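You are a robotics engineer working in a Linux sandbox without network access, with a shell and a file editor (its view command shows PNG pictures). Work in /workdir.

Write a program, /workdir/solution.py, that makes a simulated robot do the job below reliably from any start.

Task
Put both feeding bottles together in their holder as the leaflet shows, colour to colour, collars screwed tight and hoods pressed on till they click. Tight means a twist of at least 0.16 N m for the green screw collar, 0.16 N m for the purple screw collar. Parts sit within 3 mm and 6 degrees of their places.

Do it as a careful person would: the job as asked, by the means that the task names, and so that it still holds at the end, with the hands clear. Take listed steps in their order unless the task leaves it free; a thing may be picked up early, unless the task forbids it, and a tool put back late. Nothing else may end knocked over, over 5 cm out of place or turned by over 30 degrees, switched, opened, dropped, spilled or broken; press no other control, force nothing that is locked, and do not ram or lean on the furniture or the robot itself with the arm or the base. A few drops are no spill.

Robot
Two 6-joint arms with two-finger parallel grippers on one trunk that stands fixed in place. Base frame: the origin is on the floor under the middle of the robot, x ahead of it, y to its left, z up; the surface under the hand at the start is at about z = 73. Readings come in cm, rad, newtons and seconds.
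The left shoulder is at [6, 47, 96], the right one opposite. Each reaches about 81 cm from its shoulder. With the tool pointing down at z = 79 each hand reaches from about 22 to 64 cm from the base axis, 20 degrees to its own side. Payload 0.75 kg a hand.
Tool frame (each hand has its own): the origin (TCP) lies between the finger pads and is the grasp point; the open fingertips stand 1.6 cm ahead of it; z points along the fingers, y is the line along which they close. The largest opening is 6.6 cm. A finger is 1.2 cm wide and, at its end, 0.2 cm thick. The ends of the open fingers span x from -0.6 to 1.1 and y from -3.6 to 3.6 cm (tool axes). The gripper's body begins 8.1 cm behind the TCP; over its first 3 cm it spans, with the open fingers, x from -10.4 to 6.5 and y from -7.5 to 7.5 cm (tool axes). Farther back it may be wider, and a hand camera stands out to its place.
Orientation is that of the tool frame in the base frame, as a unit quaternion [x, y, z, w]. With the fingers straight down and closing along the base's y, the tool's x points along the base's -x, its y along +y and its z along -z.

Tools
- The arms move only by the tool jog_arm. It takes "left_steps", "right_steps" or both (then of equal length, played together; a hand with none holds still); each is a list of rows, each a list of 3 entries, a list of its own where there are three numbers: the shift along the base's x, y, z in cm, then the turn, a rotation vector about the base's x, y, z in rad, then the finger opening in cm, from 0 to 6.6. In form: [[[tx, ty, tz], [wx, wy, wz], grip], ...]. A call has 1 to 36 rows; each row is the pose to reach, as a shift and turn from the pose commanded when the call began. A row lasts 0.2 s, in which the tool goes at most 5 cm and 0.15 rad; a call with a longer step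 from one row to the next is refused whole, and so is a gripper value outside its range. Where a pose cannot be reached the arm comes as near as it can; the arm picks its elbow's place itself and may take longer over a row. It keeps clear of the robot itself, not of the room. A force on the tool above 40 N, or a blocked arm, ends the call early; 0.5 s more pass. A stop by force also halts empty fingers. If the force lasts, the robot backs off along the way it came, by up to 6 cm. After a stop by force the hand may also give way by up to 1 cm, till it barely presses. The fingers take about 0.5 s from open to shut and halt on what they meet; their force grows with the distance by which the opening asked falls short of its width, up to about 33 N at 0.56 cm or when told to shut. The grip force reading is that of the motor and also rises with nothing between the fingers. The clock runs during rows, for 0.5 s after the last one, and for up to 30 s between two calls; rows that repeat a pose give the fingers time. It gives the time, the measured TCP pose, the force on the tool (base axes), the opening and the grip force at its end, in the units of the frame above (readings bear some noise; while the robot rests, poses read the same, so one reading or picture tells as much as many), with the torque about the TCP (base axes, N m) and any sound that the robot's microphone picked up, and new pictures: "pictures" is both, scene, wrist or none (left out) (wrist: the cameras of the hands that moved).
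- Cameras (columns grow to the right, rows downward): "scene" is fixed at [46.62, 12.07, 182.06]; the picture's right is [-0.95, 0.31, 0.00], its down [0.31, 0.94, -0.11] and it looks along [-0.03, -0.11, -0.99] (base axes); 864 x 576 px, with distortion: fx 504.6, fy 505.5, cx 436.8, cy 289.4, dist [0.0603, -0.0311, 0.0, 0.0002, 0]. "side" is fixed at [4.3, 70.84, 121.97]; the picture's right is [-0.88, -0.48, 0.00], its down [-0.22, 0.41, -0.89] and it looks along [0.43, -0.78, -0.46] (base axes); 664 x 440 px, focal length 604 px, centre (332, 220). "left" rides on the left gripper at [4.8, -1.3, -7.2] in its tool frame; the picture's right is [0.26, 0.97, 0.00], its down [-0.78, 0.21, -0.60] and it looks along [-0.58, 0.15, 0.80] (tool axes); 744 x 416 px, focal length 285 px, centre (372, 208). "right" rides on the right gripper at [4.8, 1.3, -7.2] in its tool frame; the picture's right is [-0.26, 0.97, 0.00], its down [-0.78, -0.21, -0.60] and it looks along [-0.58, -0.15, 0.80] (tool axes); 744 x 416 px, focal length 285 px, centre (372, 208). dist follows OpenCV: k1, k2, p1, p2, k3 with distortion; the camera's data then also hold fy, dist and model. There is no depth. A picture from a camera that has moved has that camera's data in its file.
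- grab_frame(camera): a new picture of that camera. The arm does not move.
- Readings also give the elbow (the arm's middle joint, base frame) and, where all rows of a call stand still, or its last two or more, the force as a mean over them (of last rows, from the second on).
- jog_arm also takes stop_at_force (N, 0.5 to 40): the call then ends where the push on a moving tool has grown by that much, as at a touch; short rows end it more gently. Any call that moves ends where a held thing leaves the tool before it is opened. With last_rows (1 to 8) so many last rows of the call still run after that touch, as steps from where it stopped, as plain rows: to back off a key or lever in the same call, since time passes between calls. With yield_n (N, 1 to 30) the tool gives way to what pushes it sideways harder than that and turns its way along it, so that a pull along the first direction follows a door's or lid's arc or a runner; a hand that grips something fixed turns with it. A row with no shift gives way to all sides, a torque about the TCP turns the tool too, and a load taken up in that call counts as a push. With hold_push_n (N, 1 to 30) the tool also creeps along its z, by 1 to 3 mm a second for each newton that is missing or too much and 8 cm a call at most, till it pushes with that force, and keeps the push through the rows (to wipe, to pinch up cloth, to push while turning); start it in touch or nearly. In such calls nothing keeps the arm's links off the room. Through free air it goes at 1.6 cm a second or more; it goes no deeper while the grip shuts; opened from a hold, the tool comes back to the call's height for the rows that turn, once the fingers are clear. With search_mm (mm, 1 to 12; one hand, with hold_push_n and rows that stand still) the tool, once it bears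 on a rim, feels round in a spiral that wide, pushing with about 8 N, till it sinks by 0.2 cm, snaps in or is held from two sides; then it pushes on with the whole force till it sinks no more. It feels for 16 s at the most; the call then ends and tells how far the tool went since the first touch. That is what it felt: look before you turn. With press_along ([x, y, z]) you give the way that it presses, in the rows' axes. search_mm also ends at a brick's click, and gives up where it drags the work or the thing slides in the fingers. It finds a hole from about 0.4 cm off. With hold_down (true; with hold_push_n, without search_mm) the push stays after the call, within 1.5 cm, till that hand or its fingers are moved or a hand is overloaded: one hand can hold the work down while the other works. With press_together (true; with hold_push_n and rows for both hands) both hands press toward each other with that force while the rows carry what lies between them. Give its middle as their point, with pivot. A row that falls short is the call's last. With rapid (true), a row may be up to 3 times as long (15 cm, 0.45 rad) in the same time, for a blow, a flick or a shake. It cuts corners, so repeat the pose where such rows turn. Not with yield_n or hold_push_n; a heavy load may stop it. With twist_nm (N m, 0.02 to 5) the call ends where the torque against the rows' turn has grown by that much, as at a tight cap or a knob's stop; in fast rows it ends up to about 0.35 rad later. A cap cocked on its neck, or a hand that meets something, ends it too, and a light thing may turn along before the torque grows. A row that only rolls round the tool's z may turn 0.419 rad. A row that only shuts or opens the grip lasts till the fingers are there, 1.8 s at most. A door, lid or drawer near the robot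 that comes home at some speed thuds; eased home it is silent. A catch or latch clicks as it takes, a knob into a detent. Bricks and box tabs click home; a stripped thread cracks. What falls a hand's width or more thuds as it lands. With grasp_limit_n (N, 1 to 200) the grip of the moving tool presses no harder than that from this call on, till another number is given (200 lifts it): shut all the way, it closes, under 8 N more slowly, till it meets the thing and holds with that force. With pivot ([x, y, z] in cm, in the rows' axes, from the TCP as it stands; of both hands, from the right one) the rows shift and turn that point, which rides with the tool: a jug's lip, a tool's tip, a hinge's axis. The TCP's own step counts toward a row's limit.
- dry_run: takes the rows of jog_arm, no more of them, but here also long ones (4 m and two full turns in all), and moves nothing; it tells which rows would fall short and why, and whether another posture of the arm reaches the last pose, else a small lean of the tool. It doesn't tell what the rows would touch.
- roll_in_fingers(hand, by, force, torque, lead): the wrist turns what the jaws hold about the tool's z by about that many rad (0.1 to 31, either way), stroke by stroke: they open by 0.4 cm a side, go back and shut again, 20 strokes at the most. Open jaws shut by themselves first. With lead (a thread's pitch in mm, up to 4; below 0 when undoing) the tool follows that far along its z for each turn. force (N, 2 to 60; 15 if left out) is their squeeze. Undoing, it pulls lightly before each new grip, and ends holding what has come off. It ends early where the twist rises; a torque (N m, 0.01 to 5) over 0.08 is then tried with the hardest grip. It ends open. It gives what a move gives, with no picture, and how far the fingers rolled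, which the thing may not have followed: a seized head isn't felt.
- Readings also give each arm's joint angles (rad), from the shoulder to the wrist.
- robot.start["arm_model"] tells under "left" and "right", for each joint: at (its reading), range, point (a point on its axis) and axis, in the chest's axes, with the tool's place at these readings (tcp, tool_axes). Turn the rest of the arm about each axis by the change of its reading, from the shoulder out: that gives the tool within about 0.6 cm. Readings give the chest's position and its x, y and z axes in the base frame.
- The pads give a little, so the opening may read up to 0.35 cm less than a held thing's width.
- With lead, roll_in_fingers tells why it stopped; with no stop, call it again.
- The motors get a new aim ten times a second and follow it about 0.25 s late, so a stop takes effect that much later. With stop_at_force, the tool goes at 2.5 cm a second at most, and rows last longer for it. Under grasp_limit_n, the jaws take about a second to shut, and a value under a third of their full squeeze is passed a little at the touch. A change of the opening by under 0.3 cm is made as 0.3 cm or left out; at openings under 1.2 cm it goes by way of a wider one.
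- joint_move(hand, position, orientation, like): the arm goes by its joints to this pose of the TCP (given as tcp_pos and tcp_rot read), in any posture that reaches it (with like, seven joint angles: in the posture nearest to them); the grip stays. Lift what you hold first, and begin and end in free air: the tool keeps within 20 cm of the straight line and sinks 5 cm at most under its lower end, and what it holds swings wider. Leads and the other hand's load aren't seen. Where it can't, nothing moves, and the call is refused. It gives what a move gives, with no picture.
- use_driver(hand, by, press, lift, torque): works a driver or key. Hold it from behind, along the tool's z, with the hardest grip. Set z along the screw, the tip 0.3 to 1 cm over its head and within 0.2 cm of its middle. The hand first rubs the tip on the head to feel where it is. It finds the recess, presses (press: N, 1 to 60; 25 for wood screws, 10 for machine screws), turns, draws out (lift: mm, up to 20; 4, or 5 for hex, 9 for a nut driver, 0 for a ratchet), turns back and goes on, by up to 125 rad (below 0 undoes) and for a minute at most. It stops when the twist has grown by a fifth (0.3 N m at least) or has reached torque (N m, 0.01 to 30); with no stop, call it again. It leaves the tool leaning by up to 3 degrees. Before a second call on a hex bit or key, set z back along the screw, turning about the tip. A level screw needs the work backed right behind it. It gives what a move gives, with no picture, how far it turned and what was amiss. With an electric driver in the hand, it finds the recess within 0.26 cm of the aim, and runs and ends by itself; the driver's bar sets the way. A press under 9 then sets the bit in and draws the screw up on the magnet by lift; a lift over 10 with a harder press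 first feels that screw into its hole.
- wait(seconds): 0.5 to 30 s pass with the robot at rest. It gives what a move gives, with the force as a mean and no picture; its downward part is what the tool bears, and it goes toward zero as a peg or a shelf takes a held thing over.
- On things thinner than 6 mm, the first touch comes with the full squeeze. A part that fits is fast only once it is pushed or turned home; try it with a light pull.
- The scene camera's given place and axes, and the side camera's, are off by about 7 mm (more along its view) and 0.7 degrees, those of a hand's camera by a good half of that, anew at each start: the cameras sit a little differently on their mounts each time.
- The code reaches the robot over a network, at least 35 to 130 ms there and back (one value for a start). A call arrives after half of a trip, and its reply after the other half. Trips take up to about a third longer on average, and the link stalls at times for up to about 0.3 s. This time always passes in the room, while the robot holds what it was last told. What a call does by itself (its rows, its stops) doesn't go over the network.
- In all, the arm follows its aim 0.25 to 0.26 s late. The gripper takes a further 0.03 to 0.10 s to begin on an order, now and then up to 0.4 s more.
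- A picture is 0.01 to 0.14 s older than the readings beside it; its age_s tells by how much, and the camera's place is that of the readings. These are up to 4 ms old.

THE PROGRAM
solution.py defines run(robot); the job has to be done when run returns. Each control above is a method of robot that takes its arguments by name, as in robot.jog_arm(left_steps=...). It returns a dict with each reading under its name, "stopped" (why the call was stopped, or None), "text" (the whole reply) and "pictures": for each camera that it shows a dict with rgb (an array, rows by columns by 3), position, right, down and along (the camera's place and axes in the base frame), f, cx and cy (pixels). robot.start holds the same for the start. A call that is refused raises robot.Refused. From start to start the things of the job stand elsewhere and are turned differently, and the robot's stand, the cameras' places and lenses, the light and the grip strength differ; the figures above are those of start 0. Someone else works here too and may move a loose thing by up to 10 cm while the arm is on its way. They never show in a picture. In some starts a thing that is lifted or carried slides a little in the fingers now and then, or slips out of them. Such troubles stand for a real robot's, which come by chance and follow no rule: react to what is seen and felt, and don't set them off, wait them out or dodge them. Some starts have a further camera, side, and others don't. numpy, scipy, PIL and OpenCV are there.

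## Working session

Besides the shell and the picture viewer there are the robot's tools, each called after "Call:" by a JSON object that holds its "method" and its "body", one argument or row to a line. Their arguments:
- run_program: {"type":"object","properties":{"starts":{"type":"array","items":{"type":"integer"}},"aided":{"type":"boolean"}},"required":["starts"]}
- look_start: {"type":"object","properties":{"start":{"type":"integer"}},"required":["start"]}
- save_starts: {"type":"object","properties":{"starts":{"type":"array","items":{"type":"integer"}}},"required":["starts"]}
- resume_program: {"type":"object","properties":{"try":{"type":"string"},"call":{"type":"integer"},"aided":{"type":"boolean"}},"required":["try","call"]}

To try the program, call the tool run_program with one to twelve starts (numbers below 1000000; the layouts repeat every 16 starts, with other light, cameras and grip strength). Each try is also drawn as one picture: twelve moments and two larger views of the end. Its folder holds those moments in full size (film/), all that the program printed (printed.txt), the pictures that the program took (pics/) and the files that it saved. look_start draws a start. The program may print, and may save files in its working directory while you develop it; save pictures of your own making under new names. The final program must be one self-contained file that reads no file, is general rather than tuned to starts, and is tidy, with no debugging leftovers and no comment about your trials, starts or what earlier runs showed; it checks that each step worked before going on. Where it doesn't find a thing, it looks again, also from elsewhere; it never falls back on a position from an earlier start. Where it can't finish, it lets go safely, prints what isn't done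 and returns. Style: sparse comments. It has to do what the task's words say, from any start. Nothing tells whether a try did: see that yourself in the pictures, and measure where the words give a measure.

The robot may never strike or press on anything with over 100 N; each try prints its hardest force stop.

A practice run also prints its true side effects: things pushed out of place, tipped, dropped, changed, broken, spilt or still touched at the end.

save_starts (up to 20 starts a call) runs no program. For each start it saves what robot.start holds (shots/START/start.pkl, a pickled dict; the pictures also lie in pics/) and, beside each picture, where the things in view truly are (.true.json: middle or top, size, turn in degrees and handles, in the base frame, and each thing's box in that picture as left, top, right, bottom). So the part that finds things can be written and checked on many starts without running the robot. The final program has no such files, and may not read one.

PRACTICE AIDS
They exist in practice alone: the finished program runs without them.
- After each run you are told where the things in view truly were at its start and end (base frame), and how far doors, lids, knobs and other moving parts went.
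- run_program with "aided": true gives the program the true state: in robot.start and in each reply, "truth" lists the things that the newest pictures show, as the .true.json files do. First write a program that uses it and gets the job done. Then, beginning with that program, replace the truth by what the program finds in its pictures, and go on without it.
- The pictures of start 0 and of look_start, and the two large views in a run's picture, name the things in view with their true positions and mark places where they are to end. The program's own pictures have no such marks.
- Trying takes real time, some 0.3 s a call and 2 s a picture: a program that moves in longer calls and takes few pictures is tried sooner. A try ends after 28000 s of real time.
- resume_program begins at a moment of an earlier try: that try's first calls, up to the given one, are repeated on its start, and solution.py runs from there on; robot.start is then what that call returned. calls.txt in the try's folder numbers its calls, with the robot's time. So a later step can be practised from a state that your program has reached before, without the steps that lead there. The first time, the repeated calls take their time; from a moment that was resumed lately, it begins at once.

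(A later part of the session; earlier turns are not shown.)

```bash
cd /workdir; wc -l src/*; cat src/7_job.py
```

```text
   90 src/1_geom.py
  167 src/2_shapes.py
  214 src/3_vision.py
  201 src/4_arm.py
  243 src/5_world.py
  195 src/6_plan.py
  455 src/7_job.py
 1565 total


# ---------------------------------------------------------------- the job

TWIST, STROKE, THREAD = 0.22, 4.8, 3 * np.pi
TIPS = np.array([0.25, 0, 1.6])
SUNK = {'collar': 0.45, 'hood': 0.1}


class Job(Planner):

    def __init__(self, robot):
        super().__init__(robot)
        self.turned, self.clicked = dict.fromkeys(SETS, 0.0), set()

    def travel(self, arm, q):
        for other in self.arms:
            if other is not arm and q is not arm.home:
                self.park(other)
        if not arm.synced:
            arm.sync()
        arm.follow(self.route(arm, q))

    def park(self, arm):
        if abs(arm.q - arm.home).max() > 0.1:
            self.travel(arm, arm.home)

    def visit(self, arm, point, roll=0.0, lean=0.0):
        q = self.overlook(arm, point, roll, lean)
        if q is not None:
            self.travel(arm, q)
        return q is not None

    def look(self, arm, *things, roam=False):
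        """Take a picture, learn from all in it and make sure of some things. Returns whether each was seen."""
        if arm.held and not self.holds(arm):
            raise Trouble(f'the {arm.held} is not in the hand')
        view = self.picture(arm)
        self.observe(view, things)
        return [bool(self.inspect(view, thing, roam and thing is not arm.held)) for thing in things]

    def holds(self, arm):
        self.carry(arm)
        gap = arm.held.distance(apply(arm.tool(), PAD))[0]
        return arm.width > 0.5 * arm.grip.width and gap < (2.5 if arm.held is self.holder else 0.8)

    def overview(self):
        """Let the scene camera find what is missing or has been moved."""
        for arm in self.arms:
            self.park(arm)
            self.carry(arm)
        view, first = self.picture(), self.table is None
        if first:
            self.map_table(view)
        for thing, seen in self.observe(view, [arm.held for arm in self.arms]).items():
            if seen is False:
                self.inspect(view, thing)
        for thing in self.things:
            if thing.T is None:
                self.search(view, thing)
        if first:
            self.add_pegs(view)

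    def survey(self):
        """Find everything and learn the true geometry of both arms from views in varied postures."""
        self.overview()
        for thing in self.known():
            if thing.kind in RESTS:
                self.loosen(thing, LOOSE['part'] / 2)
        for arm in self.arms:
            near = [thing.centre() for thing in self.known(self.leaflet) if thing.centre()[1] * arm.side > 0]
            middle = np.mean(near or [arm.shoulder + [40, -15 * arm.side, -20]], 0)
            holder = middle if self.holder.T is None else self.holder.centre()
            for point, roll, lean in ((middle, 0, 0), (middle, 1.5, 0), (middle, 0, 0.6), (middle, -1.5, 0),
                                      (middle, -2.7, 0), (holder, -0.8, 0), ((middle + holder) / 2, 0.8, 0.3)):
                if self.visit(arm, point, roll * arm.side, lean):
                    self.look(arm)
        if self.holder.T is None:
            self.find(self.holder)

    def find(self, thing):
        """Search from above, then with the hand cameras all over the table."""
        self.overview()
        for arm in self.arms:
            for reach, swing in zip(*grid([45, 62, 32], [0.7, 0.2, -0.3, 1.1])):
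                point = arm.shoulder * [1, 1, 0] + turn(2, -arm.side * swing) @ [reach, 0, TABLE]
                if thing.T is None and self.visit(arm, point):
                    view = self.picture(arm)
                    self.observe(view)
                    self.search(view, thing)
        if thing.T is None:
            raise Trouble(f'the {thing} is not to be found')

    def base_of(self, kind, colour):
        return self.holder if kind == 'bottle' else self.parts['bottle', colour]

    def seat_of(self, kind, colour):
        base = self.base_of(kind, colour)
        return base.T @ shift(RINGS[colour] * (base is self.holder) + SEATS[kind].height * Z)

    def misfit(self, part, seat):
        """How far a part is off a seat: sideways, in height and in tilt."""
        T = inverse(seat) @ part.T
        away = part.centre(T) - part.middle
        return norm(away[:2]), away[2], tilt_of(T)

    def approach(self, thing, goals, base):
        """Go to where a thing is seen and can be taken on its way to one of the goals. Returns the plan."""
        seen = False
        for attempt in range(8):
            if thing.T is None:
                self.find(thing)
            plan = self.plan(thing, goals, base)
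            if plan is None:
                arm, seen = self.nearest(thing.centre()), False
                if self.visit(arm, thing.centre(), attempt % 3 - 1) and not all(self.look(arm, thing, roam=True)):
                    thing.T = None
                continue
            arm, gate = plan.arm, thing.T @ plan.grasp @ shift(-BACK * Z)
            away = difference(gate, arm.tool())
            if seen and norm(away[:3]) < 1.5 and norm(away[3:]) < 0.2:
                arm.settle(gate, tolerance=0.2)
                return plan
            arm.opening = plan.grip.opening
            self.travel(arm, arm.solve(gate)[0])
            seen, = self.look(arm, thing, roam=True)
            if not seen:
                thing.T = None
            elif tilt_of(thing.T) < 0.09 and thing.kind in RESTS:
                for ground in (TABLE, TABLE + 0.8):
                    if abs(thing.T[2, 3] - ground) < 0.3:
                        self.level(thing, ground)
        raise Trouble(f'there is no way to take the {thing}')

    def pick(self, thing, goals, base=None):
        plan = self.approach(thing, goals, base)
        arm, target = plan.arm, thing.T @ plan.grasp
        arm.opening = plan.grip.opening
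        arm.move(target @ shift(-1.2 * Z))
        if not all(self.look(arm, thing)) or norm(difference(thing.T @ plan.grasp, target)[:3]) > 0.7:
            raise Trouble(f'the {thing} was not where the hand went')
        target = thing.T @ plan.grasp
        arm.settle(target @ shift(-1.2 * Z), PAD, 0.1)
        arm.move(target, speed=0.4)
        arm.settle(target, PAD, 0.13)
        arm.jaws(0, plan.grip.force)
        if abs(arm.width - plan.grip.width) > 0.4:
            raise Trouble(f'the grip on the {thing} is wrong')
        self.carry(arm)
        self.loosen(thing, [0.08, 0.08, 0.04, 0.02, 0.02, 0.02])
        arm.held, arm.grip = thing, plan.grip
        arm.reload(thing is self.holder)
        arm.move(lift(4.5 if thing.kind == 'vent' else 3) @ arm.tool())
        self.look(arm, thing)
        return plan

    def aimed(self, arm, goal):
        """The tool pose that brings the held thing to a goal, without turning it about its own axis."""
        self.carry(arm)
        M = inverse(goal) @ arm.held.T
        spin = np.arctan2(M[1, 0] - M[0, 1], M[0, 0] + M[1, 1]) if arm.held.kind in RESTS else 0
        return goal @ pose(turn(2, spin)) @ inverse(arm.held.T) @ arm.tool()

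    def gate(self, arm, goal, base=None):
        """The best tool pose that holds the load in the free air over a goal, or None."""
        self.carry(arm)
        thing, clear = arm.held, SEATS[base and arm.held.kind].clear
        tools = goal @ spins(thing.kind) @ inverse(thing.T) @ arm.tool()
        cost = self.rate(arm, tools, arm.grip.opening, clear, [thing, base])
        return lift(clear) @ tools[cost.argmin()] if np.isfinite(cost.min()) else None

    def hover(self, arm, goal, base):
        """Carry the held thing to the free air over its goal, with a look at its base on the way."""
        sure = base is None
        for _ in range(4):
            before = goal()
            gate = self.gate(arm, before, base)
            if gate is None:
                raise Trouble(f'the {arm.held} cannot be brought to its place as it is held')
            if sure:
                return self.travel(arm, arm.solve(gate)[0])
            self.travel(arm, self.vantage(arm, base, gate))
            seen = self.look(arm, base, arm.held)[0]
            sure = seen and norm(difference(goal(), before)[:3]) < 1.5
            if not seen:
                self.overview()
        raise Trouble(f'the place for the {arm.held} could not be made out')

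    def sink(self, arm, target, rim):
        """Go down to a tool pose in short steps. Returns False where the load is caught on the rim."""
        for height in np.linspace(rim + 0.3, -0.1, 2 + round(rim / 0.45))[1:]:
            arm.move(lift(height) @ target, speed=0.15, free=False)
            above = arm.tool()[2, 3] - target[2, 3]
            if above - height > (0.35 if above > rim - 0.4 else 0.7):
                break
        return above < max(rim - 0.4, 0.3)

    def put(self, arm, goal, base=None):
        """Set the held thing down at its goal. Where it catches on a rim, lift it a little and aim anew."""
        self.hover(arm, goal, base)
        thing, seat = arm.held, SEATS[base and arm.held.kind]
        watched = [base, thing] if base else [thing]
        self.look(arm, *watched)
        arm.settle(lift(seat.clear) @ self.aimed(arm, goal()), tolerance=0.2)
        for _ in range(10):
            arm.move(lift(seat.rim + 0.3) @ self.aimed(arm, goal()), speed=0.5)
            if not self.look(arm, *watched)[-1] and base:
                raise Trouble(f'the {thing} is not seen over its place')
            target, foot = self.aimed(arm, goal()), (inverse(arm.tool()) @ thing.T)[:3, 3]
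            arm.settle(lift(seat.rim + 0.3) @ target, foot, 0.06 if base else 0.2)
            if self.sink(arm, target, seat.rim) or not base:
                seen = self.look(arm, *watched)[-1]
                aside, above, tilt = self.misfit(thing, goal())
                if not base or seen and aside < 0.35 and above < 0.45 and tilt < 0.12:
                    return
        raise Trouble(f'the {thing} does not go into its place')

    def empty(self, arm):
        thing, arm.held = arm.held, None
        if thing.kind == 'teat':
            thing.squash(Z, 1)
        arm.reload(thing is self.holder)
        return thing

    def let_go(self, arm):
        self.carry(arm)
        self.loosen(self.empty(arm), [0.15, 0.15, 0.2, 0.04, 0.04, 0.04])
        arm.jaws(arm.grip.opening)
        arm.move(arm.tool() @ shift(-BACK * Z))

    def set_down(self, arm):
        """Leave the held thing at some free place on the table."""
        thing = arm.held
        here = [thing.resting(thing.centre(), 0, np.arctan2(thing.T[1, 0], thing.T[0, 0]), TABLE)]
        for rest in self.rests(thing, thing.T) if thing.kind in RESTS else here:
            if self.gate(arm, rest) is not None:
                self.put(arm, lambda: rest)
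                return self.let_go(arm)
        raise Trouble(f'there is no place to leave the {thing}')

    def set_holder(self):
        for arm in self.arms:
            if arm.held:
                self.set_down(arm)
        if self.holder.T is None:
            self.find(self.holder)
        goals = self.holder_goals()
        if len(goals):
            plan = self.pick(self.holder, goals)
            self.put(plan.arm, lambda: plan.goal)
            self.let_go(plan.arm)
            self.level(self.holder, TABLE)
            if not all(self.look(plan.arm, self.holder)):
                self.overview()

    def fetch(self, part, colour):
        """Get a part in hand as it is needed, setting it down and taking it anew where one grasp won't do."""
        for _ in range(4):
            self.overview()
            seat = self.seat_of(part.kind, colour)
            plan = self.pick(part, [seat], self.base_of(part.kind, colour))
            if plan.goal is seat:
                return plan.arm
            self.put(plan.arm, lambda: plan.goal)
            self.let_go(plan.arm)
        raise Trouble(f'the {part} cannot be taken as it is needed')

    def seated(self, arm, part, colour, sunk=0.0):
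        """Look at a part from two sides and tell whether it sits in its place."""
        base = self.base_of(part.kind, colour)
        self.look(arm, base, part)
        self.travel(arm, self.vantage(arm, part, arm.tool()))
        seen = self.look(arm, base, part)[1]
        seat = lift(-sunk) @ self.seat_of(part.kind, colour)
        _, above, tilt = self.misfit(part, seat)
        if not seen or not -0.5 < above < 0.3 or tilt > 0.09:
            return False
        self.level(part, seat[2, 3])
        return self.misfit(part, seat)[0] < 0.25

    def over(self, part, colour, opening):
        """Bring a hand straight above a part on a bottle, wound back. Returns the arm and its pose by height."""
        bottle = self.parts['bottle', colour]
        arm, tools = self.nearest(bottle.centre()), SPINS @ pose(turn(1, np.pi)) @ shift(-TIPS)
        q, room = arm.solve(bottle.T @ lift(SEATS['hood'].height + 4.5) @ tools)
        best = abs(q[:, 5] + STROKE / 2).argmin()
        if room[best] < -0.05:
            raise Trouble(f'the {bottle} is out of reach')
        arm.opening = opening
        self.travel(arm, arm.solve(lift(3) @ arm.tool(q[best]))[0])
        if not any(self.look(arm, bottle, part)):
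            self.overview()
            raise Trouble(f'the {part} is not seen on its bottle')
        return arm, lambda height: bottle.T @ lift(height) @ tools[best]

    def arrived(self, part, colour):
        """Whether a part that was left or lost on the way has come to sit in its place."""
        seat = self.seat_of(part.kind, colour)
        if part.T is not None and self.misfit(part, seat)[0] > 2:
            return False
        arm = self.nearest(seat[:3, 3])
        if not self.visit(arm, part.centre(seat)):
            return False
        if part.T is None:
            part.T = seat
            self.forget(part.slot, LOOSE['part'] / 2)
        if not self.look(arm, self.base_of(part.kind, colour), part)[1]:
            part.T = None
        return part.T is not None and self.seated(arm, part, colour)

    def place(self, kind, colour):
        part, base = self.parts[kind, colour], self.base_of(kind, colour)
        arm = next((arm for arm in self.arms if arm.held is part), None)
        if not arm and (part in self.clicked or self.arrived(part, colour)):
            return
        arm = arm or self.fetch(part, colour)
        self.loosen(base, NUDGE / 8)
        self.put(arm, lambda: self.seat_of(kind, colour), base)
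        if kind == 'hood':
            self.snap(arm, part, (6, 12, 17, 21))
        self.let_go(arm)
        if not self.seated(arm, part, colour):
            raise Trouble(f'the {part} does not sit right')

    def stroke(self, arm, collar):
        """Press on the collar's shoulder, so that the bottle stays, and turn. Returns whether the collar resisted."""
        arm.press(6)
        arm.jaws(0)
        if abs(arm.width - 4.05) > 0.35:
            raise Trouble(f'the grip on the {collar} is wrong')
        for _ in range(3):
            arm.press(30)
        try:
            arm.roll(STROKE, TIPS, twist_nm=TWIST)
        except Trouble as stop:
            if 'torque grew' not in str(stop):
                raise
            return True
        arm.press(3)
        return False

    def screw(self, colour):
        """Turn a collar down in strokes until it has resisted twice at the end of its thread."""
        bottle, collar = self.parts['bottle', colour], self.parts['collar', colour]
        arm, tool = self.over(collar, colour, 4.6)
        before = False
        for _ in range(6):
            shoulder = SEATS['collar'].height + 2 - SUNK['collar'] * min(self.turned[colour] / THREAD, 1)
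            arm.move(tool(shoulder + 1))
            self.loosen(collar, [0.02, 0.02, 0.2, 0, 0, 0])
            self.look(arm, bottle, collar)
            arm.settle(tool(shoulder + 1), TIPS, 0.08)
            start = arm.q
            arm.move(tool(shoulder - 0.1), speed=0.3, free=False)
            resists = self.stroke(arm, collar)
            angle = arm.q[5] - start[5]
            self.turned[colour] += angle
            arm.jaws(4.6)
            arm.move(lift(1.5) @ arm.tool(), free=False)
            if before and resists and angle < 1 and self.turned[colour] > THREAD - 1:
                arm.move(lift(4) @ arm.tool())
                if self.seated(arm, collar, colour, SUNK['collar']):
                    return
                break
            before = resists
            arm.roll(-angle, TIPS)
        raise Trouble(f'the {collar} is not screwed down')

    def snap(self, arm, hood, forces):
        """Press on a hood harder and harder until it clicks."""
        arm.heard, rest = '', arm.q
        for force in forces:
            arm.press(force)
            if 'snap' in arm.heard or 'click' in arm.heard:
                self.clicked.add(hood)
                break
        arm.drive([rest], free=False)

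    def press_home(self, colour):
        """Where a hood has not clicked yet, press on its dome with the fingertips."""
        hood, top = self.parts['hood', colour], SEATS['hood'].height + 4.2
        if hood not in self.clicked:
            arm, tool = self.over(hood, colour, 2.0)
            arm.move(tool(top + 0.8))
            arm.settle(tool(top + 0.8), TIPS, 0.08)
            arm.move(tool(top - 0.2), speed=0.3, free=False)
            self.snap(arm, hood, (6, 12, 18, 24, 29, 33, 35, 35))
            arm.move(lift(4) @ arm.tool())
        if hood not in self.clicked:
            raise Trouble(f'the {hood} does not click')

    def recover(self, regrip):
        """After a mishap, see what the hands still hold and draw them back into free air."""
        for arm in self.arms:
            if not arm.synced:
                arm.sync()
            if arm.held:
                arm.jaws(0, arm.grip.force)
                if not self.holds(arm):
                    self.empty(arm).T = None
            if arm.held:
                arm.move(lift(4 if arm.tool()[2, 3] < 95 else 0) @ arm.tool())
                if regrip:
                    self.set_down(arm)
            elif self.clearance(apply(arm.tool(), hand_points(arm.width)), []) < 3:
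                arm.jaws(6.6)
                arm.move(arm.tool() @ shift(-BACK * Z))

    def persist(self, step, *args):
        for attempt in range(9):
            try:
                if attempt:
                    self.recover(regrip=attempt % 3 == 0)
                return step(*args)
            except (Trouble, self.robot.Refused) as trouble:
                failure = trouble
        raise Trouble(failure)

    def fit(self, kind, colour):
        twins = [self.parts[kind, each] for each in SETS]
        if kind in ('vent', 'teat') and colour == SETS[0] and all(twin.T is not None for twin in twins):
            self.parts.update(zip([(kind, each) for each in SETS], sorted(twins, key=lambda twin: -twin.T[1, 3])))
        part, base = self.parts[kind, colour], self.base_of(kind, colour)
        self.persist(self.place, kind, colour)
        if kind in SUNK:
            self.persist(self.screw if kind == 'collar' else self.press_home, colour)
        if kind == 'bottle':
            self.mounted.append(part)
        else:
            base.pieces.append(Piece(SHAPES[kind], part.colour, lift(SEATS[kind].height - SUNK.get(kind, 0))))
            self.things.remove(part)

    def withdraw(self):
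        self.recover(regrip=True)
        for arm in self.arms:
            self.park(arm)

    def run(self):
        steps = [(kind, colour) for kind in ORDER for colour in SETS]
        try:
            self.persist(self.survey)
            self.persist(self.set_holder)
            while steps:
                self.fit(*steps[0])
                del steps[0]
        except Trouble as trouble:
            print(f'Stopped because {trouble}. Not done:', ', '.join(f'{kind} of the {colour} bottle' for kind, colour in steps))
        try:
            self.persist(self.withdraw)
        except Trouble as trouble:
            print(f'The hands are not clear because {trouble}.')


def run(robot):
    Job(robot).run()
```

```bash
cd /workdir; cat src/4_arm.py src/5_world.py
```

```text
# ---------------------------------------------------------------- arms

UPPER_ARM, FOREARM, HAND = np.array([5.955, 0, 30]), 30.0, 19.97
REACH = 59.5
LOW = np.array([-1.9, -1.3, 0.3, -1.7, 0.35, -2.9])
HIGH = np.array([1.9, 1.15, 2.8, 1.7, 2.1, 2.9])
STIFFNESS = np.array([200, 200, 200, 150, 150, 20.0])
ARM_DOUBT = np.array([.015, .01, .01, .04, .04, .04, .4, .4, .5, .007, .007, .007, .4, .3, .5, .005, .005, .005])


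class Arm:
    """One arm. Its unknowns are six joint offsets, the pose of its foot and that of its camera."""

    def __init__(self, robot, name):
        self.robot, self.name = robot, name
        self.side = 1 if name == 'left' else -1
        self.shoulder = np.array([6, 47 * self.side, 96.0])
        self.signs = np.array([-1, 1, 1, -1, 1, -1]) if name == 'left' else np.ones(6)
        self.errors = np.zeros(18)
        self.home = np.array([0, -0.65, 2.2, 0, 1.5, 0])
        self.opening, self.synced, self.heard, self.held, self.grip, self.view = 6.6, False, '', None, None, None
        # Friction acts as play: command minus reading = centre + direction * half width.
        self.play = np.array([[0, 4], [-12, 12], [0, 10], [0, 5], [0, 4], [0, 4]]) * 1e-3
        self.play_doubt = np.array([np.diag([1e-4, (0.4 * w) ** 2]) for w in self.play[:, 1]])
        self.read(robot.start)
        self.command, self.anchor = self.q, self.q
        self.mount = inverse(self.forward(self.q)) @ camera_pose(robot.start['pictures'][name])

    def read(self, reply):
        self.q = np.delete(reply[self.name + '_joint angles'], 2) * self.signs
        self.refine(pose(Rotation.from_quat(reply[self.name + '_tcp_rot']).as_matrix(), reply[self.name + '_tcp_pos']), 1e-3)
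        self.width = reply[self.name + '_width']
        self.force = np.array(reply[self.name + '_force'])
        self.moment = np.array(reply[self.name + '_moment'])
        self.heard += ' '.join(line for line in reply['text'].splitlines() if line.startswith('heard'))

    def refine(self, T, angle_noise):
        """Poses are read more finely than joint angles."""
        noise = np.repeat([0.01, angle_noise], 3)
        J, miss = self.jacobian(self.q) / noise[:, None], difference(T, self.forward(self.q)) / noise
        self.q = self.q + np.linalg.solve(J.T @ J + np.eye(6) / 0.001 ** 2, J.T @ miss)

    def frames(self, q):
        R = [turn(2, q[..., 0])]
        for j, axis in enumerate((1, 1, 2, 1, 2), 1):
            R.append(R[-1] @ turn(axis, q[..., j]))
        elbow = self.shoulder + R[1] @ UPPER_ARM
        return R, elbow, elbow + FOREARM * R[2][..., 2]

    def forward(self, q):
        R, _, wrist = self.frames(q)
        return pose(R[5], wrist + HAND * R[5][..., 2])

    def jacobian(self, q):
        R, elbow, wrist = self.frames(q)
        axes = np.array([r[:, k] for r, k in zip(R, (2, 1, 1, 2, 1, 2))])
        pivots = np.array([self.shoulder, self.shoulder, elbow, wrist, wrist, wrist])
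        return np.c_[np.cross(axes, wrist + HAND * R[5][:, 2] - pivots), axes].T

    def foot(self, errors):
        return shift(self.shoulder) @ from_twist(errors[..., 6:12]) @ shift(-self.shoulder)

    def tool(self, q=None, errors=None):
        errors = self.errors if errors is None else errors
        return self.foot(errors) @ self.forward((self.q if q is None else q) + errors[..., :6])

    def camera(self, q, errors):
        return self.tool(q, errors) @ self.mount @ from_twist(errors[..., 12:])

    def solve(self, T):
        """Joint readings that put the tool at T, and the room left to the limits (below 0: out of reach)."""
        T = inverse(self.foot(self.errors)) @ T
        R = T[..., :3, :3]
        wrist = T[..., :3, 3] - HAND * R[..., 2] - self.shoulder
        upper, crook = norm(UPPER_ARM), np.arctan2(UPPER_ARM[0], UPPER_ARM[2])
        d = np.clip(norm(wrist), 5, upper + FOREARM - 0.1)
        swing = np.arctan2(wrist[..., 1], wrist[..., 0])
        rise = np.arctan2(norm(wrist[..., :2]), wrist[..., 2]) - crook
        rise = rise - np.arccos((upper ** 2 + d ** 2 - FOREARM ** 2) / (2 * upper * d))
        bend = np.pi + crook - np.arccos((upper ** 2 + FOREARM ** 2 - d ** 2) / (2 * upper * FOREARM))
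        M = np.swapaxes(turn(2, swing) @ turn(1, rise + bend), -1, -2) @ R
        q = np.stack([swing, rise, bend, np.arctan2(M[..., 1, 2], M[..., 0, 2]), np.arccos(np.clip(M[..., 2, 2], -1, 1)),
                      np.arctan2(M[..., 2, 1], -M[..., 2, 0])], -1) - self.errors[:6]
        return q, np.minimum(np.minimum(q - LOW, HIGH - q).min(-1), (REACH - norm(wrist)) / 10)

    def bearing(self, point):
        return np.arctan2(point[..., 1] - self.shoulder[1], point[..., 0] - self.shoulder[0])

    def downward(self, point, roll=0.0, lean=0.0):
        return turn(2, self.bearing(point)) @ turn(1, -np.asarray(lean)) @ turn(2, roll) @ turn(1, np.pi)

    def sync(self):
        """Rows count from the commanded pose, which a stop leaves unknown; a joint move sets it anew."""
        T = self.forward(self.q)
        try:
            reply = self.robot.joint_move(hand=self.name, position=T[:3, 3].tolist(),
                                          orientation=Rotation.from_matrix(T[:3, :3]).as_quat().tolist(),
                                          like=np.insert(self.q * self.signs, 2, 0).tolist())
        except self.robot.Refused:
            return
        self.command, self.synced = self.q.copy(), not reply['stopped']
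        self.play_doubt[:, 0, 0] += self.play[:, 1] ** 2
        self.read(reply)

    def send(self, commands, **options):
        path = [self.command]
        for command in commands:
            stride = to_twist(inverse(self.forward(path[-1])) @ self.forward(command))
            count = int(max(norm(stride[:3]) / 4.5, max(norm(stride[3:]), abs(command - path[-1])[5]) / 0.135)) + 1
            path += list(np.linspace(path[-1], command, count + 1)[1:])
        for first in range(1, len(path), 36):
            steps = difference(self.forward(np.array(path[first:first + 36])), self.forward(self.command))
            for before, step in zip(steps, steps[1:]):
                if norm(step[3:] - before[3:]) > np.pi:
                    step[3:] -= 2 * np.pi * unit(step[3:])
            rows = [[step[:3].tolist(), step[3:].tolist(), self.opening] for step in steps]
            reply = self.robot.jog_arm(**{self.name + '_steps': rows}, **options)
            self.read(reply)
            self.command = path[first:first + 36][-1]
            if reply['stopped']:
                self.command, self.synced = self.q + self.play[:, 0], 'now the measured one' in reply['stopped']
                self.play_doubt[:, 0, 0] += self.play[:, 1] ** 2
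                raise Trouble(f"the {self.name} arm stopped: {reply['stopped']}")

    def drive(self, path, free=True):
        """Follow joint readings, leading each joint by its play; in free air the play is learnt."""
        q, start, command, way, commands = self.q, self.q, self.command, np.zeros(6), []
        for target in path:
            moves = abs(target - q) > 0.0012
            way = np.where(moves, np.sign(target - q), way)
            command = np.where(moves, target + self.play[:, 0] + way * self.play[:, 1], command)
            q = np.where(moves, target, q)
            commands.append(command)
        self.send(commands + commands[-1:])
        self.play_doubt[:, 0, 0] += 0.0005 ** 2 + (0.01 * norm((q - start)[1:5])) ** 2
        for j in np.flatnonzero(way * free):
            h, P = np.array([1, way[j]]), self.play_doubt[j]
            gain = P @ h / (h @ P @ h + 0.002 ** 2)
            self.play[j] += gain * (self.command[j] - self.q[j] - h @ self.play[j])
            self.play_doubt[j] -= np.outer(gain, h @ P)

    def follow(self, corners, speed=3.5):
        """Run through joint postures with a soft start and end."""
        corners = np.array(corners)
        strides = to_twist(inverse(self.forward(corners[:-1])) @ self.forward(corners[1:]))
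        effort = np.maximum(norm(strides[:, :3]) / speed, norm(strides[:, 3:]) / 0.11)
        effort = np.r_[0, np.cumsum(np.maximum(effort, abs(np.diff(corners, axis=0)).max(1) / 0.2) + 1e-6)]
        t = np.linspace(0, 1, int(effort[-1] * 1.2) + 2)[1:]
        t = (t - 0.5 * np.sin(2 * np.pi * t) / (2 * np.pi)) * effort[-1]
        self.drive(np.stack([np.interp(t, effort, column) for column in corners.T], 1))

    def line(self, T, count):
        start, t = self.tool(), np.arange(1, count + 1)[:, None] / count
        R = rot(t * rotvec(T[:3, :3] @ start[:3, :3].T)) @ start[:3, :3]
        path, room = self.solve(pose(R, start[:3, 3] + t * (T[:3, 3] - start[:3, 3])))
        if room[-1] < -0.08 or abs(np.diff(np.r_[[self.q], path], axis=0)).max() > 1:
            raise Trouble(f'the {self.name} arm cannot reach')
        return path

    def move(self, T, speed=1.2, free=True):
        away = to_twist(inverse(self.tool()) @ T)
        self.drive(self.line(T, int(max(norm(away[:3]) / speed, norm(away[3:]) / 0.06)) + 1), free)

    def settle(self, T, point=np.zeros(3), tolerance=0.06):
        """Bring a point that rides with the tool to its place, stirring as few joints as will do."""
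        weights = np.array([1, 1, 0.3, 4, 4, 1.5])
        subsets = (np.arange(1, 64)[:, None] >> np.arange(6) & 1).astype(bool)
        for _ in range(8):
            now, J = self.tool(), self.jacobian(self.q + self.errors[:6])
            miss = np.r_[(apply(T, point) - apply(now, point))[0], rotvec(T[:3, :3] @ now[:3, :3].T)]
            if norm(miss[:2]) < tolerance and abs(miss[2]) < 0.15 and norm(miss[3:]) < 0.02:
                return
            J[:3] += np.cross(J[3:].T, now[:3, :3] @ point).T
            A = (J * weights[:, None]) * subsets[:, None]
            steps = np.linalg.solve(A.transpose(0, 2, 1) @ A + 0.5 * np.eye(6), (miss * weights @ A)[..., None])
            cost = (((A @ steps)[..., 0] - miss * weights) ** 2).sum(1) + (A ** 2).sum((1, 2)) * 0.0015 ** 2
            cost += 1e3 * (subsets & (abs(steps[..., 0]) < 0.0013)).any(1)
            if cost.min() > 1e3:
                return
            self.drive([self.q + steps[cost.argmin(), :, 0]])

    def press(self, force):
        """Change the downward push to about this force, without pushing sideways."""
        change = np.clip(force - self.force[2], -25, 10)
        self.send([self.command - self.jacobian(self.q + self.errors[:6])[2] * change / 100 / STIFFNESS] * 2)

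    def roll(self, angle, pivot, **options):
        """Turn about a line along the fingers, keeping up the present push."""
        turns = pose(turn(2, np.linspace(0, angle, int(abs(angle) / 0.134) + 2)))
        path = np.unwrap(self.solve(self.tool() @ shift(pivot) @ turns @ shift(-pivot))[0], axis=0)
        self.send(self.command + path[1:] - path[0], **options)

    def reload(self, heavy):
        """A load that is taken up or set down shifts the play."""
        self.play_doubt[1:5, 0, 0] += (0.01 if heavy else 0.001) ** 2

    def jaws(self, opening, force=200):
        self.opening = opening
        self.send([self.command] * 4, grasp_limit_n=force)



# ---------------------------------------------------------------- the world

SETS = ('green', 'purple')
ORDER = ('bottle', 'vent', 'teat', 'collar', 'hood')
PLAIN_FIRST = ('holder', 'board', 'leaflet', 'bottle', 'vent', 'collar', 'hood', 'teat')
SCENE_DOUBT = [0.6, 0.6, 1.2, 0.012, 0.012, 0.012]
SHAKE = [0.025, 0.025, 0.025, 0.001, 0.001, 0.001]
NUDGE = np.array([0.3, 0.3, 0, 0, 0, 0])
EPS = 1e-5


def motion(poses, point):
    """The twists about a point that lead from the first pose to each of the slightly changed others."""
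    D = poses[1:] @ inverse(poses[0])
    return np.c_[apply(D, point)[:, 0] - point, rotvec(D[:, :3, :3])].T / EPS


def nudged(x):
    return x + EPS * np.eye(len(x) + 1, len(x), -1)


class World:
    """What is known of arms, cameras and things, with one covariance over all their errors."""

    def __init__(self, robot):
        self.robot, self.balances = robot, {}
        self.arms = [Arm(robot, 'left'), Arm(robot, 'right')]
        self.leaflet = Thing('leaflet', 'white', [Piece(SHAPES['card'], 'white', CARD),
                                                  Piece(SHAPES['prop'], None, shift(9.65 * X))])
        self.holder = Thing('holder', 'white', [Piece(SHAPES['plate'], 'white', pose())] +
                            [Piece(SHAPES['ring'], colour, shift(place)) for colour, place in RINGS.items()])
        self.boards = [Thing('board', 'bamboo') for _ in SETS]
        self.parts = {(kind, colour): Thing(kind, {'vent': 'blue', 'teat': 'amber'}.get(kind, colour))
                      for kind in ORDER for colour in SETS}
        self.things = [self.leaflet, self.holder, *self.boards, *self.parts.values()]
        self.arms[0].slot, self.arms[1].slot, self.scene_slot, self.shake_slot = (
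            slice(0, 18), slice(18, 36), slice(36, 42), slice(42, 48))
        for i, thing in enumerate(self.things):
            thing.slot = slice(48 + 6 * i, 54 + 6 * i)
        self.P = np.diag(np.r_[ARM_DOUBT, ARM_DOUBT, SCENE_DOUBT, np.zeros(6 + 6 * len(self.things))] ** 2)
        self.scene_errors, self.shake, self.table, self.mounted = np.zeros(6), np.zeros(6), None, []

    def known(self, *but):
        return [thing for thing in self.things if thing.T is not None and thing not in but]

    def forget(self, slot, doubt):
        self.P[slot], self.P[:, slot] = 0, 0
        self.P[slot, slot] = np.diag(np.square(doubt))

    def loosen(self, thing, doubt):
        self.P[thing.slot, thing.slot] += np.diag(np.square(doubt))

    def update(self, G, weight, pull):
        PG = self.P @ G.T
        K = PG @ np.linalg.inv(np.eye(len(G)) + weight @ G @ PG)
        self.P -= K @ weight @ PG.T
        self.P = (self.P + self.P.T) / 2
        x = K @ pull
        for arm in self.arms:
            arm.errors = arm.errors + x[arm.slot]
        self.scene_errors, self.shake = self.scene_errors + x[self.scene_slot], self.shake + x[self.shake_slot]
        for thing in self.known():
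            thing.T = thing.moved(thing.T, x[thing.slot])

    def carry(self, arm):
        """Move the held thing along with the tool."""
        if arm.held:
            errors, thing = nudged(arm.errors), arm.held
            D = arm.tool(arm.q, errors) @ inverse(arm.tool(arm.anchor, errors))
            thing.T, F = D[0] @ thing.T, np.eye(len(self.P))
            F[thing.slot, thing.slot] = np.kron(np.eye(2), D[0, :3, :3])
            F[thing.slot, arm.slot] = motion(D, thing.centre())
            self.P = F @ self.P @ F.T
        arm.anchor = arm.q

    def let_slide(self, arm):
        """Allow for the held thing's sliding down or outward, and its pivoting between the pads."""
        slot, (_, across, along) = arm.held.slot, arm.tool()[:3, :3].T
        ways = np.array([np.r_[0.4 * Z, 0 * Z], np.r_[0.4 * along, 0 * Z], np.r_[0 * Z, 0.03 * across]])
        self.P[slot, slot] += ways.T @ ways
        self.loosen(arm.held, [0.03, 0.03, 0, 0.003, 0.003, 0.003])
        if arm.held.kind == 'teat':
            arm.held.squash(across, min(arm.width / 2.89, 1))

    def picture(self, arm=None):
        name = arm.name if arm else 'scene'
        return self.open(self.robot.grab_frame(camera=name)['pictures'][name], arm)

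    def open(self, picture, arm):
        view = View(picture, self.balances.setdefault(arm, []), not (arm and arm.held))
        view.arm, view.given, self.shake = arm, view.T, np.zeros(6)
        self.forget(self.shake_slot, SHAKE)
        if arm:
            arm.refine(view.given @ inverse(arm.mount), 2e-4)
            self.carry(arm)
            arm.view = view
            if arm.held:
                self.let_slide(arm)
        self.aim(view)
        return view

    def aim(self, view):
        shake = from_twist(nudged(self.shake))
        if view.arm:
            view.slot, poses = view.arm.slot, view.arm.camera(view.arm.q, nudged(view.arm.errors))
        else:
            view.slot, poses = self.scene_slot, view.given @ from_twist(nudged(self.scene_errors))
        view.T, view.changes = poses[0] @ shake[0], ((view.slot, poses), (self.shake_slot, poses[0] @ shake))

    def link(self, view, thing):
        """How the errors move a thing against the camera, and the noise of a fit that no picture averages out."""
        G, ray = np.zeros((6, len(self.P))), thing.centre() - view.T[:3, 3]
        G[:, thing.slot] = np.eye(6)
        for slot, poses in view.changes:
            G[:, slot] = -motion(poses, thing.centre())
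        pixel, size = 1 / view.scale(thing.centre()), thing.size
        noise = np.zeros((6, 6))
        noise[:3, :3] = (0.01 + 0.25 * pixel) ** 2 * np.eye(3) + np.outer(ray, ray) * ((0.012 + 0.25 * pixel) / size) ** 2
        noise[3:, 3:] = ((0.025 + 0.5 * pixel) / size) ** 2 * np.eye(3)
        return G, noise

    def measure(self, view, thing, mark, slack=np.zeros(6)):
        """Fit a thing where it is expected and learn from it; slack allows for its having moved."""
        G, noise = self.link(view, thing)
        doubt = G @ self.P @ G.T + noise + np.diag(np.square(slack))
        fit = view.fit(thing, thing.T, doubt, self.known(thing))
        if fit is None or fit.share < 0.25:
            return None
        if fit.score < mark or fit.twist @ np.linalg.solve(doubt, fit.twist) > 18:
            return False
        self.loosen(thing, slack)
        damp = np.linalg.inv(np.eye(6) + fit.weight @ noise)
        self.update(G, damp @ fit.weight, damp @ fit.pull)
        self.aim(view)
        return True

    def observe(self, view, but=()):
        """Learn from all that the picture shows, the plainest things first. Returns what became of each."""
        order = sorted(self.known(*but), key=lambda thing: PLAIN_FIRST.index(thing.kind))
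        seen = dict.fromkeys(order, False)
        for mark in (0.65, 0.5, 0.33):
            if mark > 0.4 or any(seen.values()):
                seen.update({thing: self.measure(view, thing, mark) for thing in order if seen[thing] is False})
        return seen

    def map_table(self, view):
        wood = np.uint8(view.from_above(view.maps['wood'], TABLE) > 0.5)
        wood = cv2.morphologyEx(wood, cv2.MORPH_OPEN, np.ones((13, 13)))
        contours = cv2.findContours(wood, cv2.RETR_EXTERNAL, cv2.CHAIN_APPROX_SIMPLE)[0]
        contour = np.concatenate([c for c in contours if cv2.contourArea(c) >= 0.2 * max(map(cv2.contourArea, contours))])
        top = np.pad(cv2.fillConvexPoly(np.zeros_like(wood), cv2.convexHull(contour), 1)[1:-1, 1:-1], 1)
        self.table = cv2.distanceTransform(top, cv2.DIST_L2, 5) * CELL

    def inland(self, points):
        """How far points lie within the table's edge."""
        cells = np.clip((points - PLAN[0, 0])[..., :2] / CELL, 0, np.array(self.table.shape) - 1).astype(int)
        return self.table[cells[..., 0], cells[..., 1]]

    def ground(self, point):
        on_board = [board.distance(np.r_[point[:2], TABLE + 0.3][None]) < 0 for board in self.boards if board.T is not None]
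        return TABLE + 0.8 * np.any(on_board)

    def seeds(self, view, thing):
        free = 1 - view.covered([other for other in self.known(thing) if other.kind != 'board' or thing.kind == 'board'])
        colours, height, radius = SEEDS[thing.kind]
        eye = view.T[:3, 3]
        on_table = self.inland(eye + (PLAN - eye) * (eye[2] - TABLE) / max(eye[2] - TABLE - height, 1)) > 0
        plans = [view.from_above(view.maps[colour or thing.colour] * free, TABLE + height) * on_table for colour in colours]
        near, wide = ([cv2.GaussianBlur(plan, (0, 0), k * radius / CELL) for plan in plans] for k in (1, 2))
        density = np.min(np.subtract(near, wide), 0)
        density *= np.min([norm(PLAN[..., :2] - arm.shoulder[:2]) for arm in self.arms], 0) < (80 if thing.kind in RESTS else 110)
        peaks = np.argwhere((density == cv2.dilate(density, np.ones((9, 9)))) & (density > max(0.2 * density.max(), 0.02)))
        return [PLAN[i, j] for i, j in sorted(peaks, key=lambda peak: -density[tuple(peak)])[:5]]

    def candidates(self, view, thing):
        """Fits of a thing all over the picture, in each way that it can rest."""
        doubt, others = LOOSE.get(thing.kind, LOOSE['part']), self.known(thing)
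        yaws = {'leaflet': range(-40, 41, 20), 'board': range(0, 180, 20)}.get(thing.kind, range(0, 360, 24))
        for seed in self.seeds(view, thing):
            ground = self.ground(seed) if thing.kind in RESTS else TABLE
            poses = [thing.resting(seed, np.radians(tilt), np.radians(yaw), ground) for tilt in RESTS.get(thing.kind, [0])
                     for yaw in (yaws if tilt % 180 or thing.kind not in RESTS else [0])]
            spread = np.eye(2) * (0.8 * doubt[0] * view.scale(thing.centre(poses[0]))) ** 2
            contrast = [view.slide(view.outline(thing, T, []), spread)[1] for T in poses]
            for k in {0, *np.argsort(contrast)[-3:]}:
                fit = view.fit(thing, poses[k], np.diag(doubt ** 2), others)
                if fit:
                    yield from (fit, view.fit(thing, fit.T, np.diag((doubt / 3) ** 2), others))

    def adopt(self, view, thing, fits, mark):
        """Take the best of some fits as the thing's new pose, if it beats the mark."""
        fits = [fit for fit in fits if fit and fit.share > 0.3 and fit.score > 0.3
                and self.inland(fit.T[:3, 3]) > (5 if thing is self.leaflet else -(thing.kind in RESTS))]
        merits = [view.merit(thing, fit) for fit in fits]
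        if not fits or max(merits) < mark:
            return False
        before, thing.T = thing.T, fits[np.argmax(merits)].T
        self.forget(thing.slot, LOOSE.get(thing.kind, LOOSE['part']) * [3, 3, 1, 1, 1, 1])
        self.measure(view, thing, 0.3)
        for bottle in self.mounted if thing is self.holder else []:
            bottle.T = thing.T @ inverse(before) @ bottle.T
            self.loosen(bottle, NUDGE)
        return True

    def search(self, view, thing):
        return self.adopt(view, thing, self.candidates(view, thing), 0.25)

    def inspect(self, view, thing, roam=True):
        """Make sure of one thing, which may have moved or been misjudged. Returns whether it was seen."""
        if thing in self.mounted:
            return self.measure(view, thing, 0.3) or self.measure(view, thing, 0.33, NUDGE)
        G, noise = self.link(view, thing)
        others, doubt = self.known(thing), LOOSE.get(thing.kind, LOOSE['part']) / 2
        near = view.fit(thing, thing.T, G @ self.P @ G.T + noise, others)
        mark = max(view.merit(thing, near) + 0.15, 0.35) if near else 0.35
        tilts = [0 * X, X, -X, Y, -Y] if thing.kind in RESTS and mark < 0.85 else [0 * X]
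        fits = [view.fit(thing, thing.moved(thing.T, np.r_[0, 0, 0, 0.3 * tilt]), np.diag(doubt ** 2), others)
                for tilt in tilts]
        if roam and (not near or near.score < 0.55):
            fits += self.candidates(view, thing)
        return (self.adopt(view, thing, fits, mark) or self.measure(view, thing, 0.33)
                or self.measure(view, thing, 0.33, doubt / 2))

    def level(self, thing, height):
        """Learn from a thing's standing flat at a known height."""
        G = np.zeros((3, len(self.P)))
        G[:, thing.slot] = np.eye(6)[2:5]
        weight = np.diag(1 / np.square([0.04, 0.004, 0.004]))
        self.update(G, weight, weight @ np.r_[height - thing.T[2, 3], np.cross(thing.T[:3, 2], Z)[:2]])

    def add_pegs(self, view):
        """Each board has a peg in one corner. Count one wherever the corner is not seen to be bare."""
        parts = self.known(*self.boards)
        doubtful = np.maximum(view.covered(parts), cv2.dilate(ramp(view.light, 0.6, 0.4), np.ones((3, 3))))
        for board in set(self.boards) & set(self.known()):
            board.pieces = board.pieces[:1]
            for corner in np.stack(grid([-6, 6], [-6, 6], [3.8]), 1):
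                top = apply(board.T, corner)
                taken = any(part.distance(top - 2 * Z) < 0 for part in parts if part.kind != 'vent')
                if view.sample(doubtful, view.project(top)[None]) > 0.5 and not taken:
                    board.pieces.append(Piece(SHAPES['peg'], None, shift(corner * [1, 1, 0])))
```

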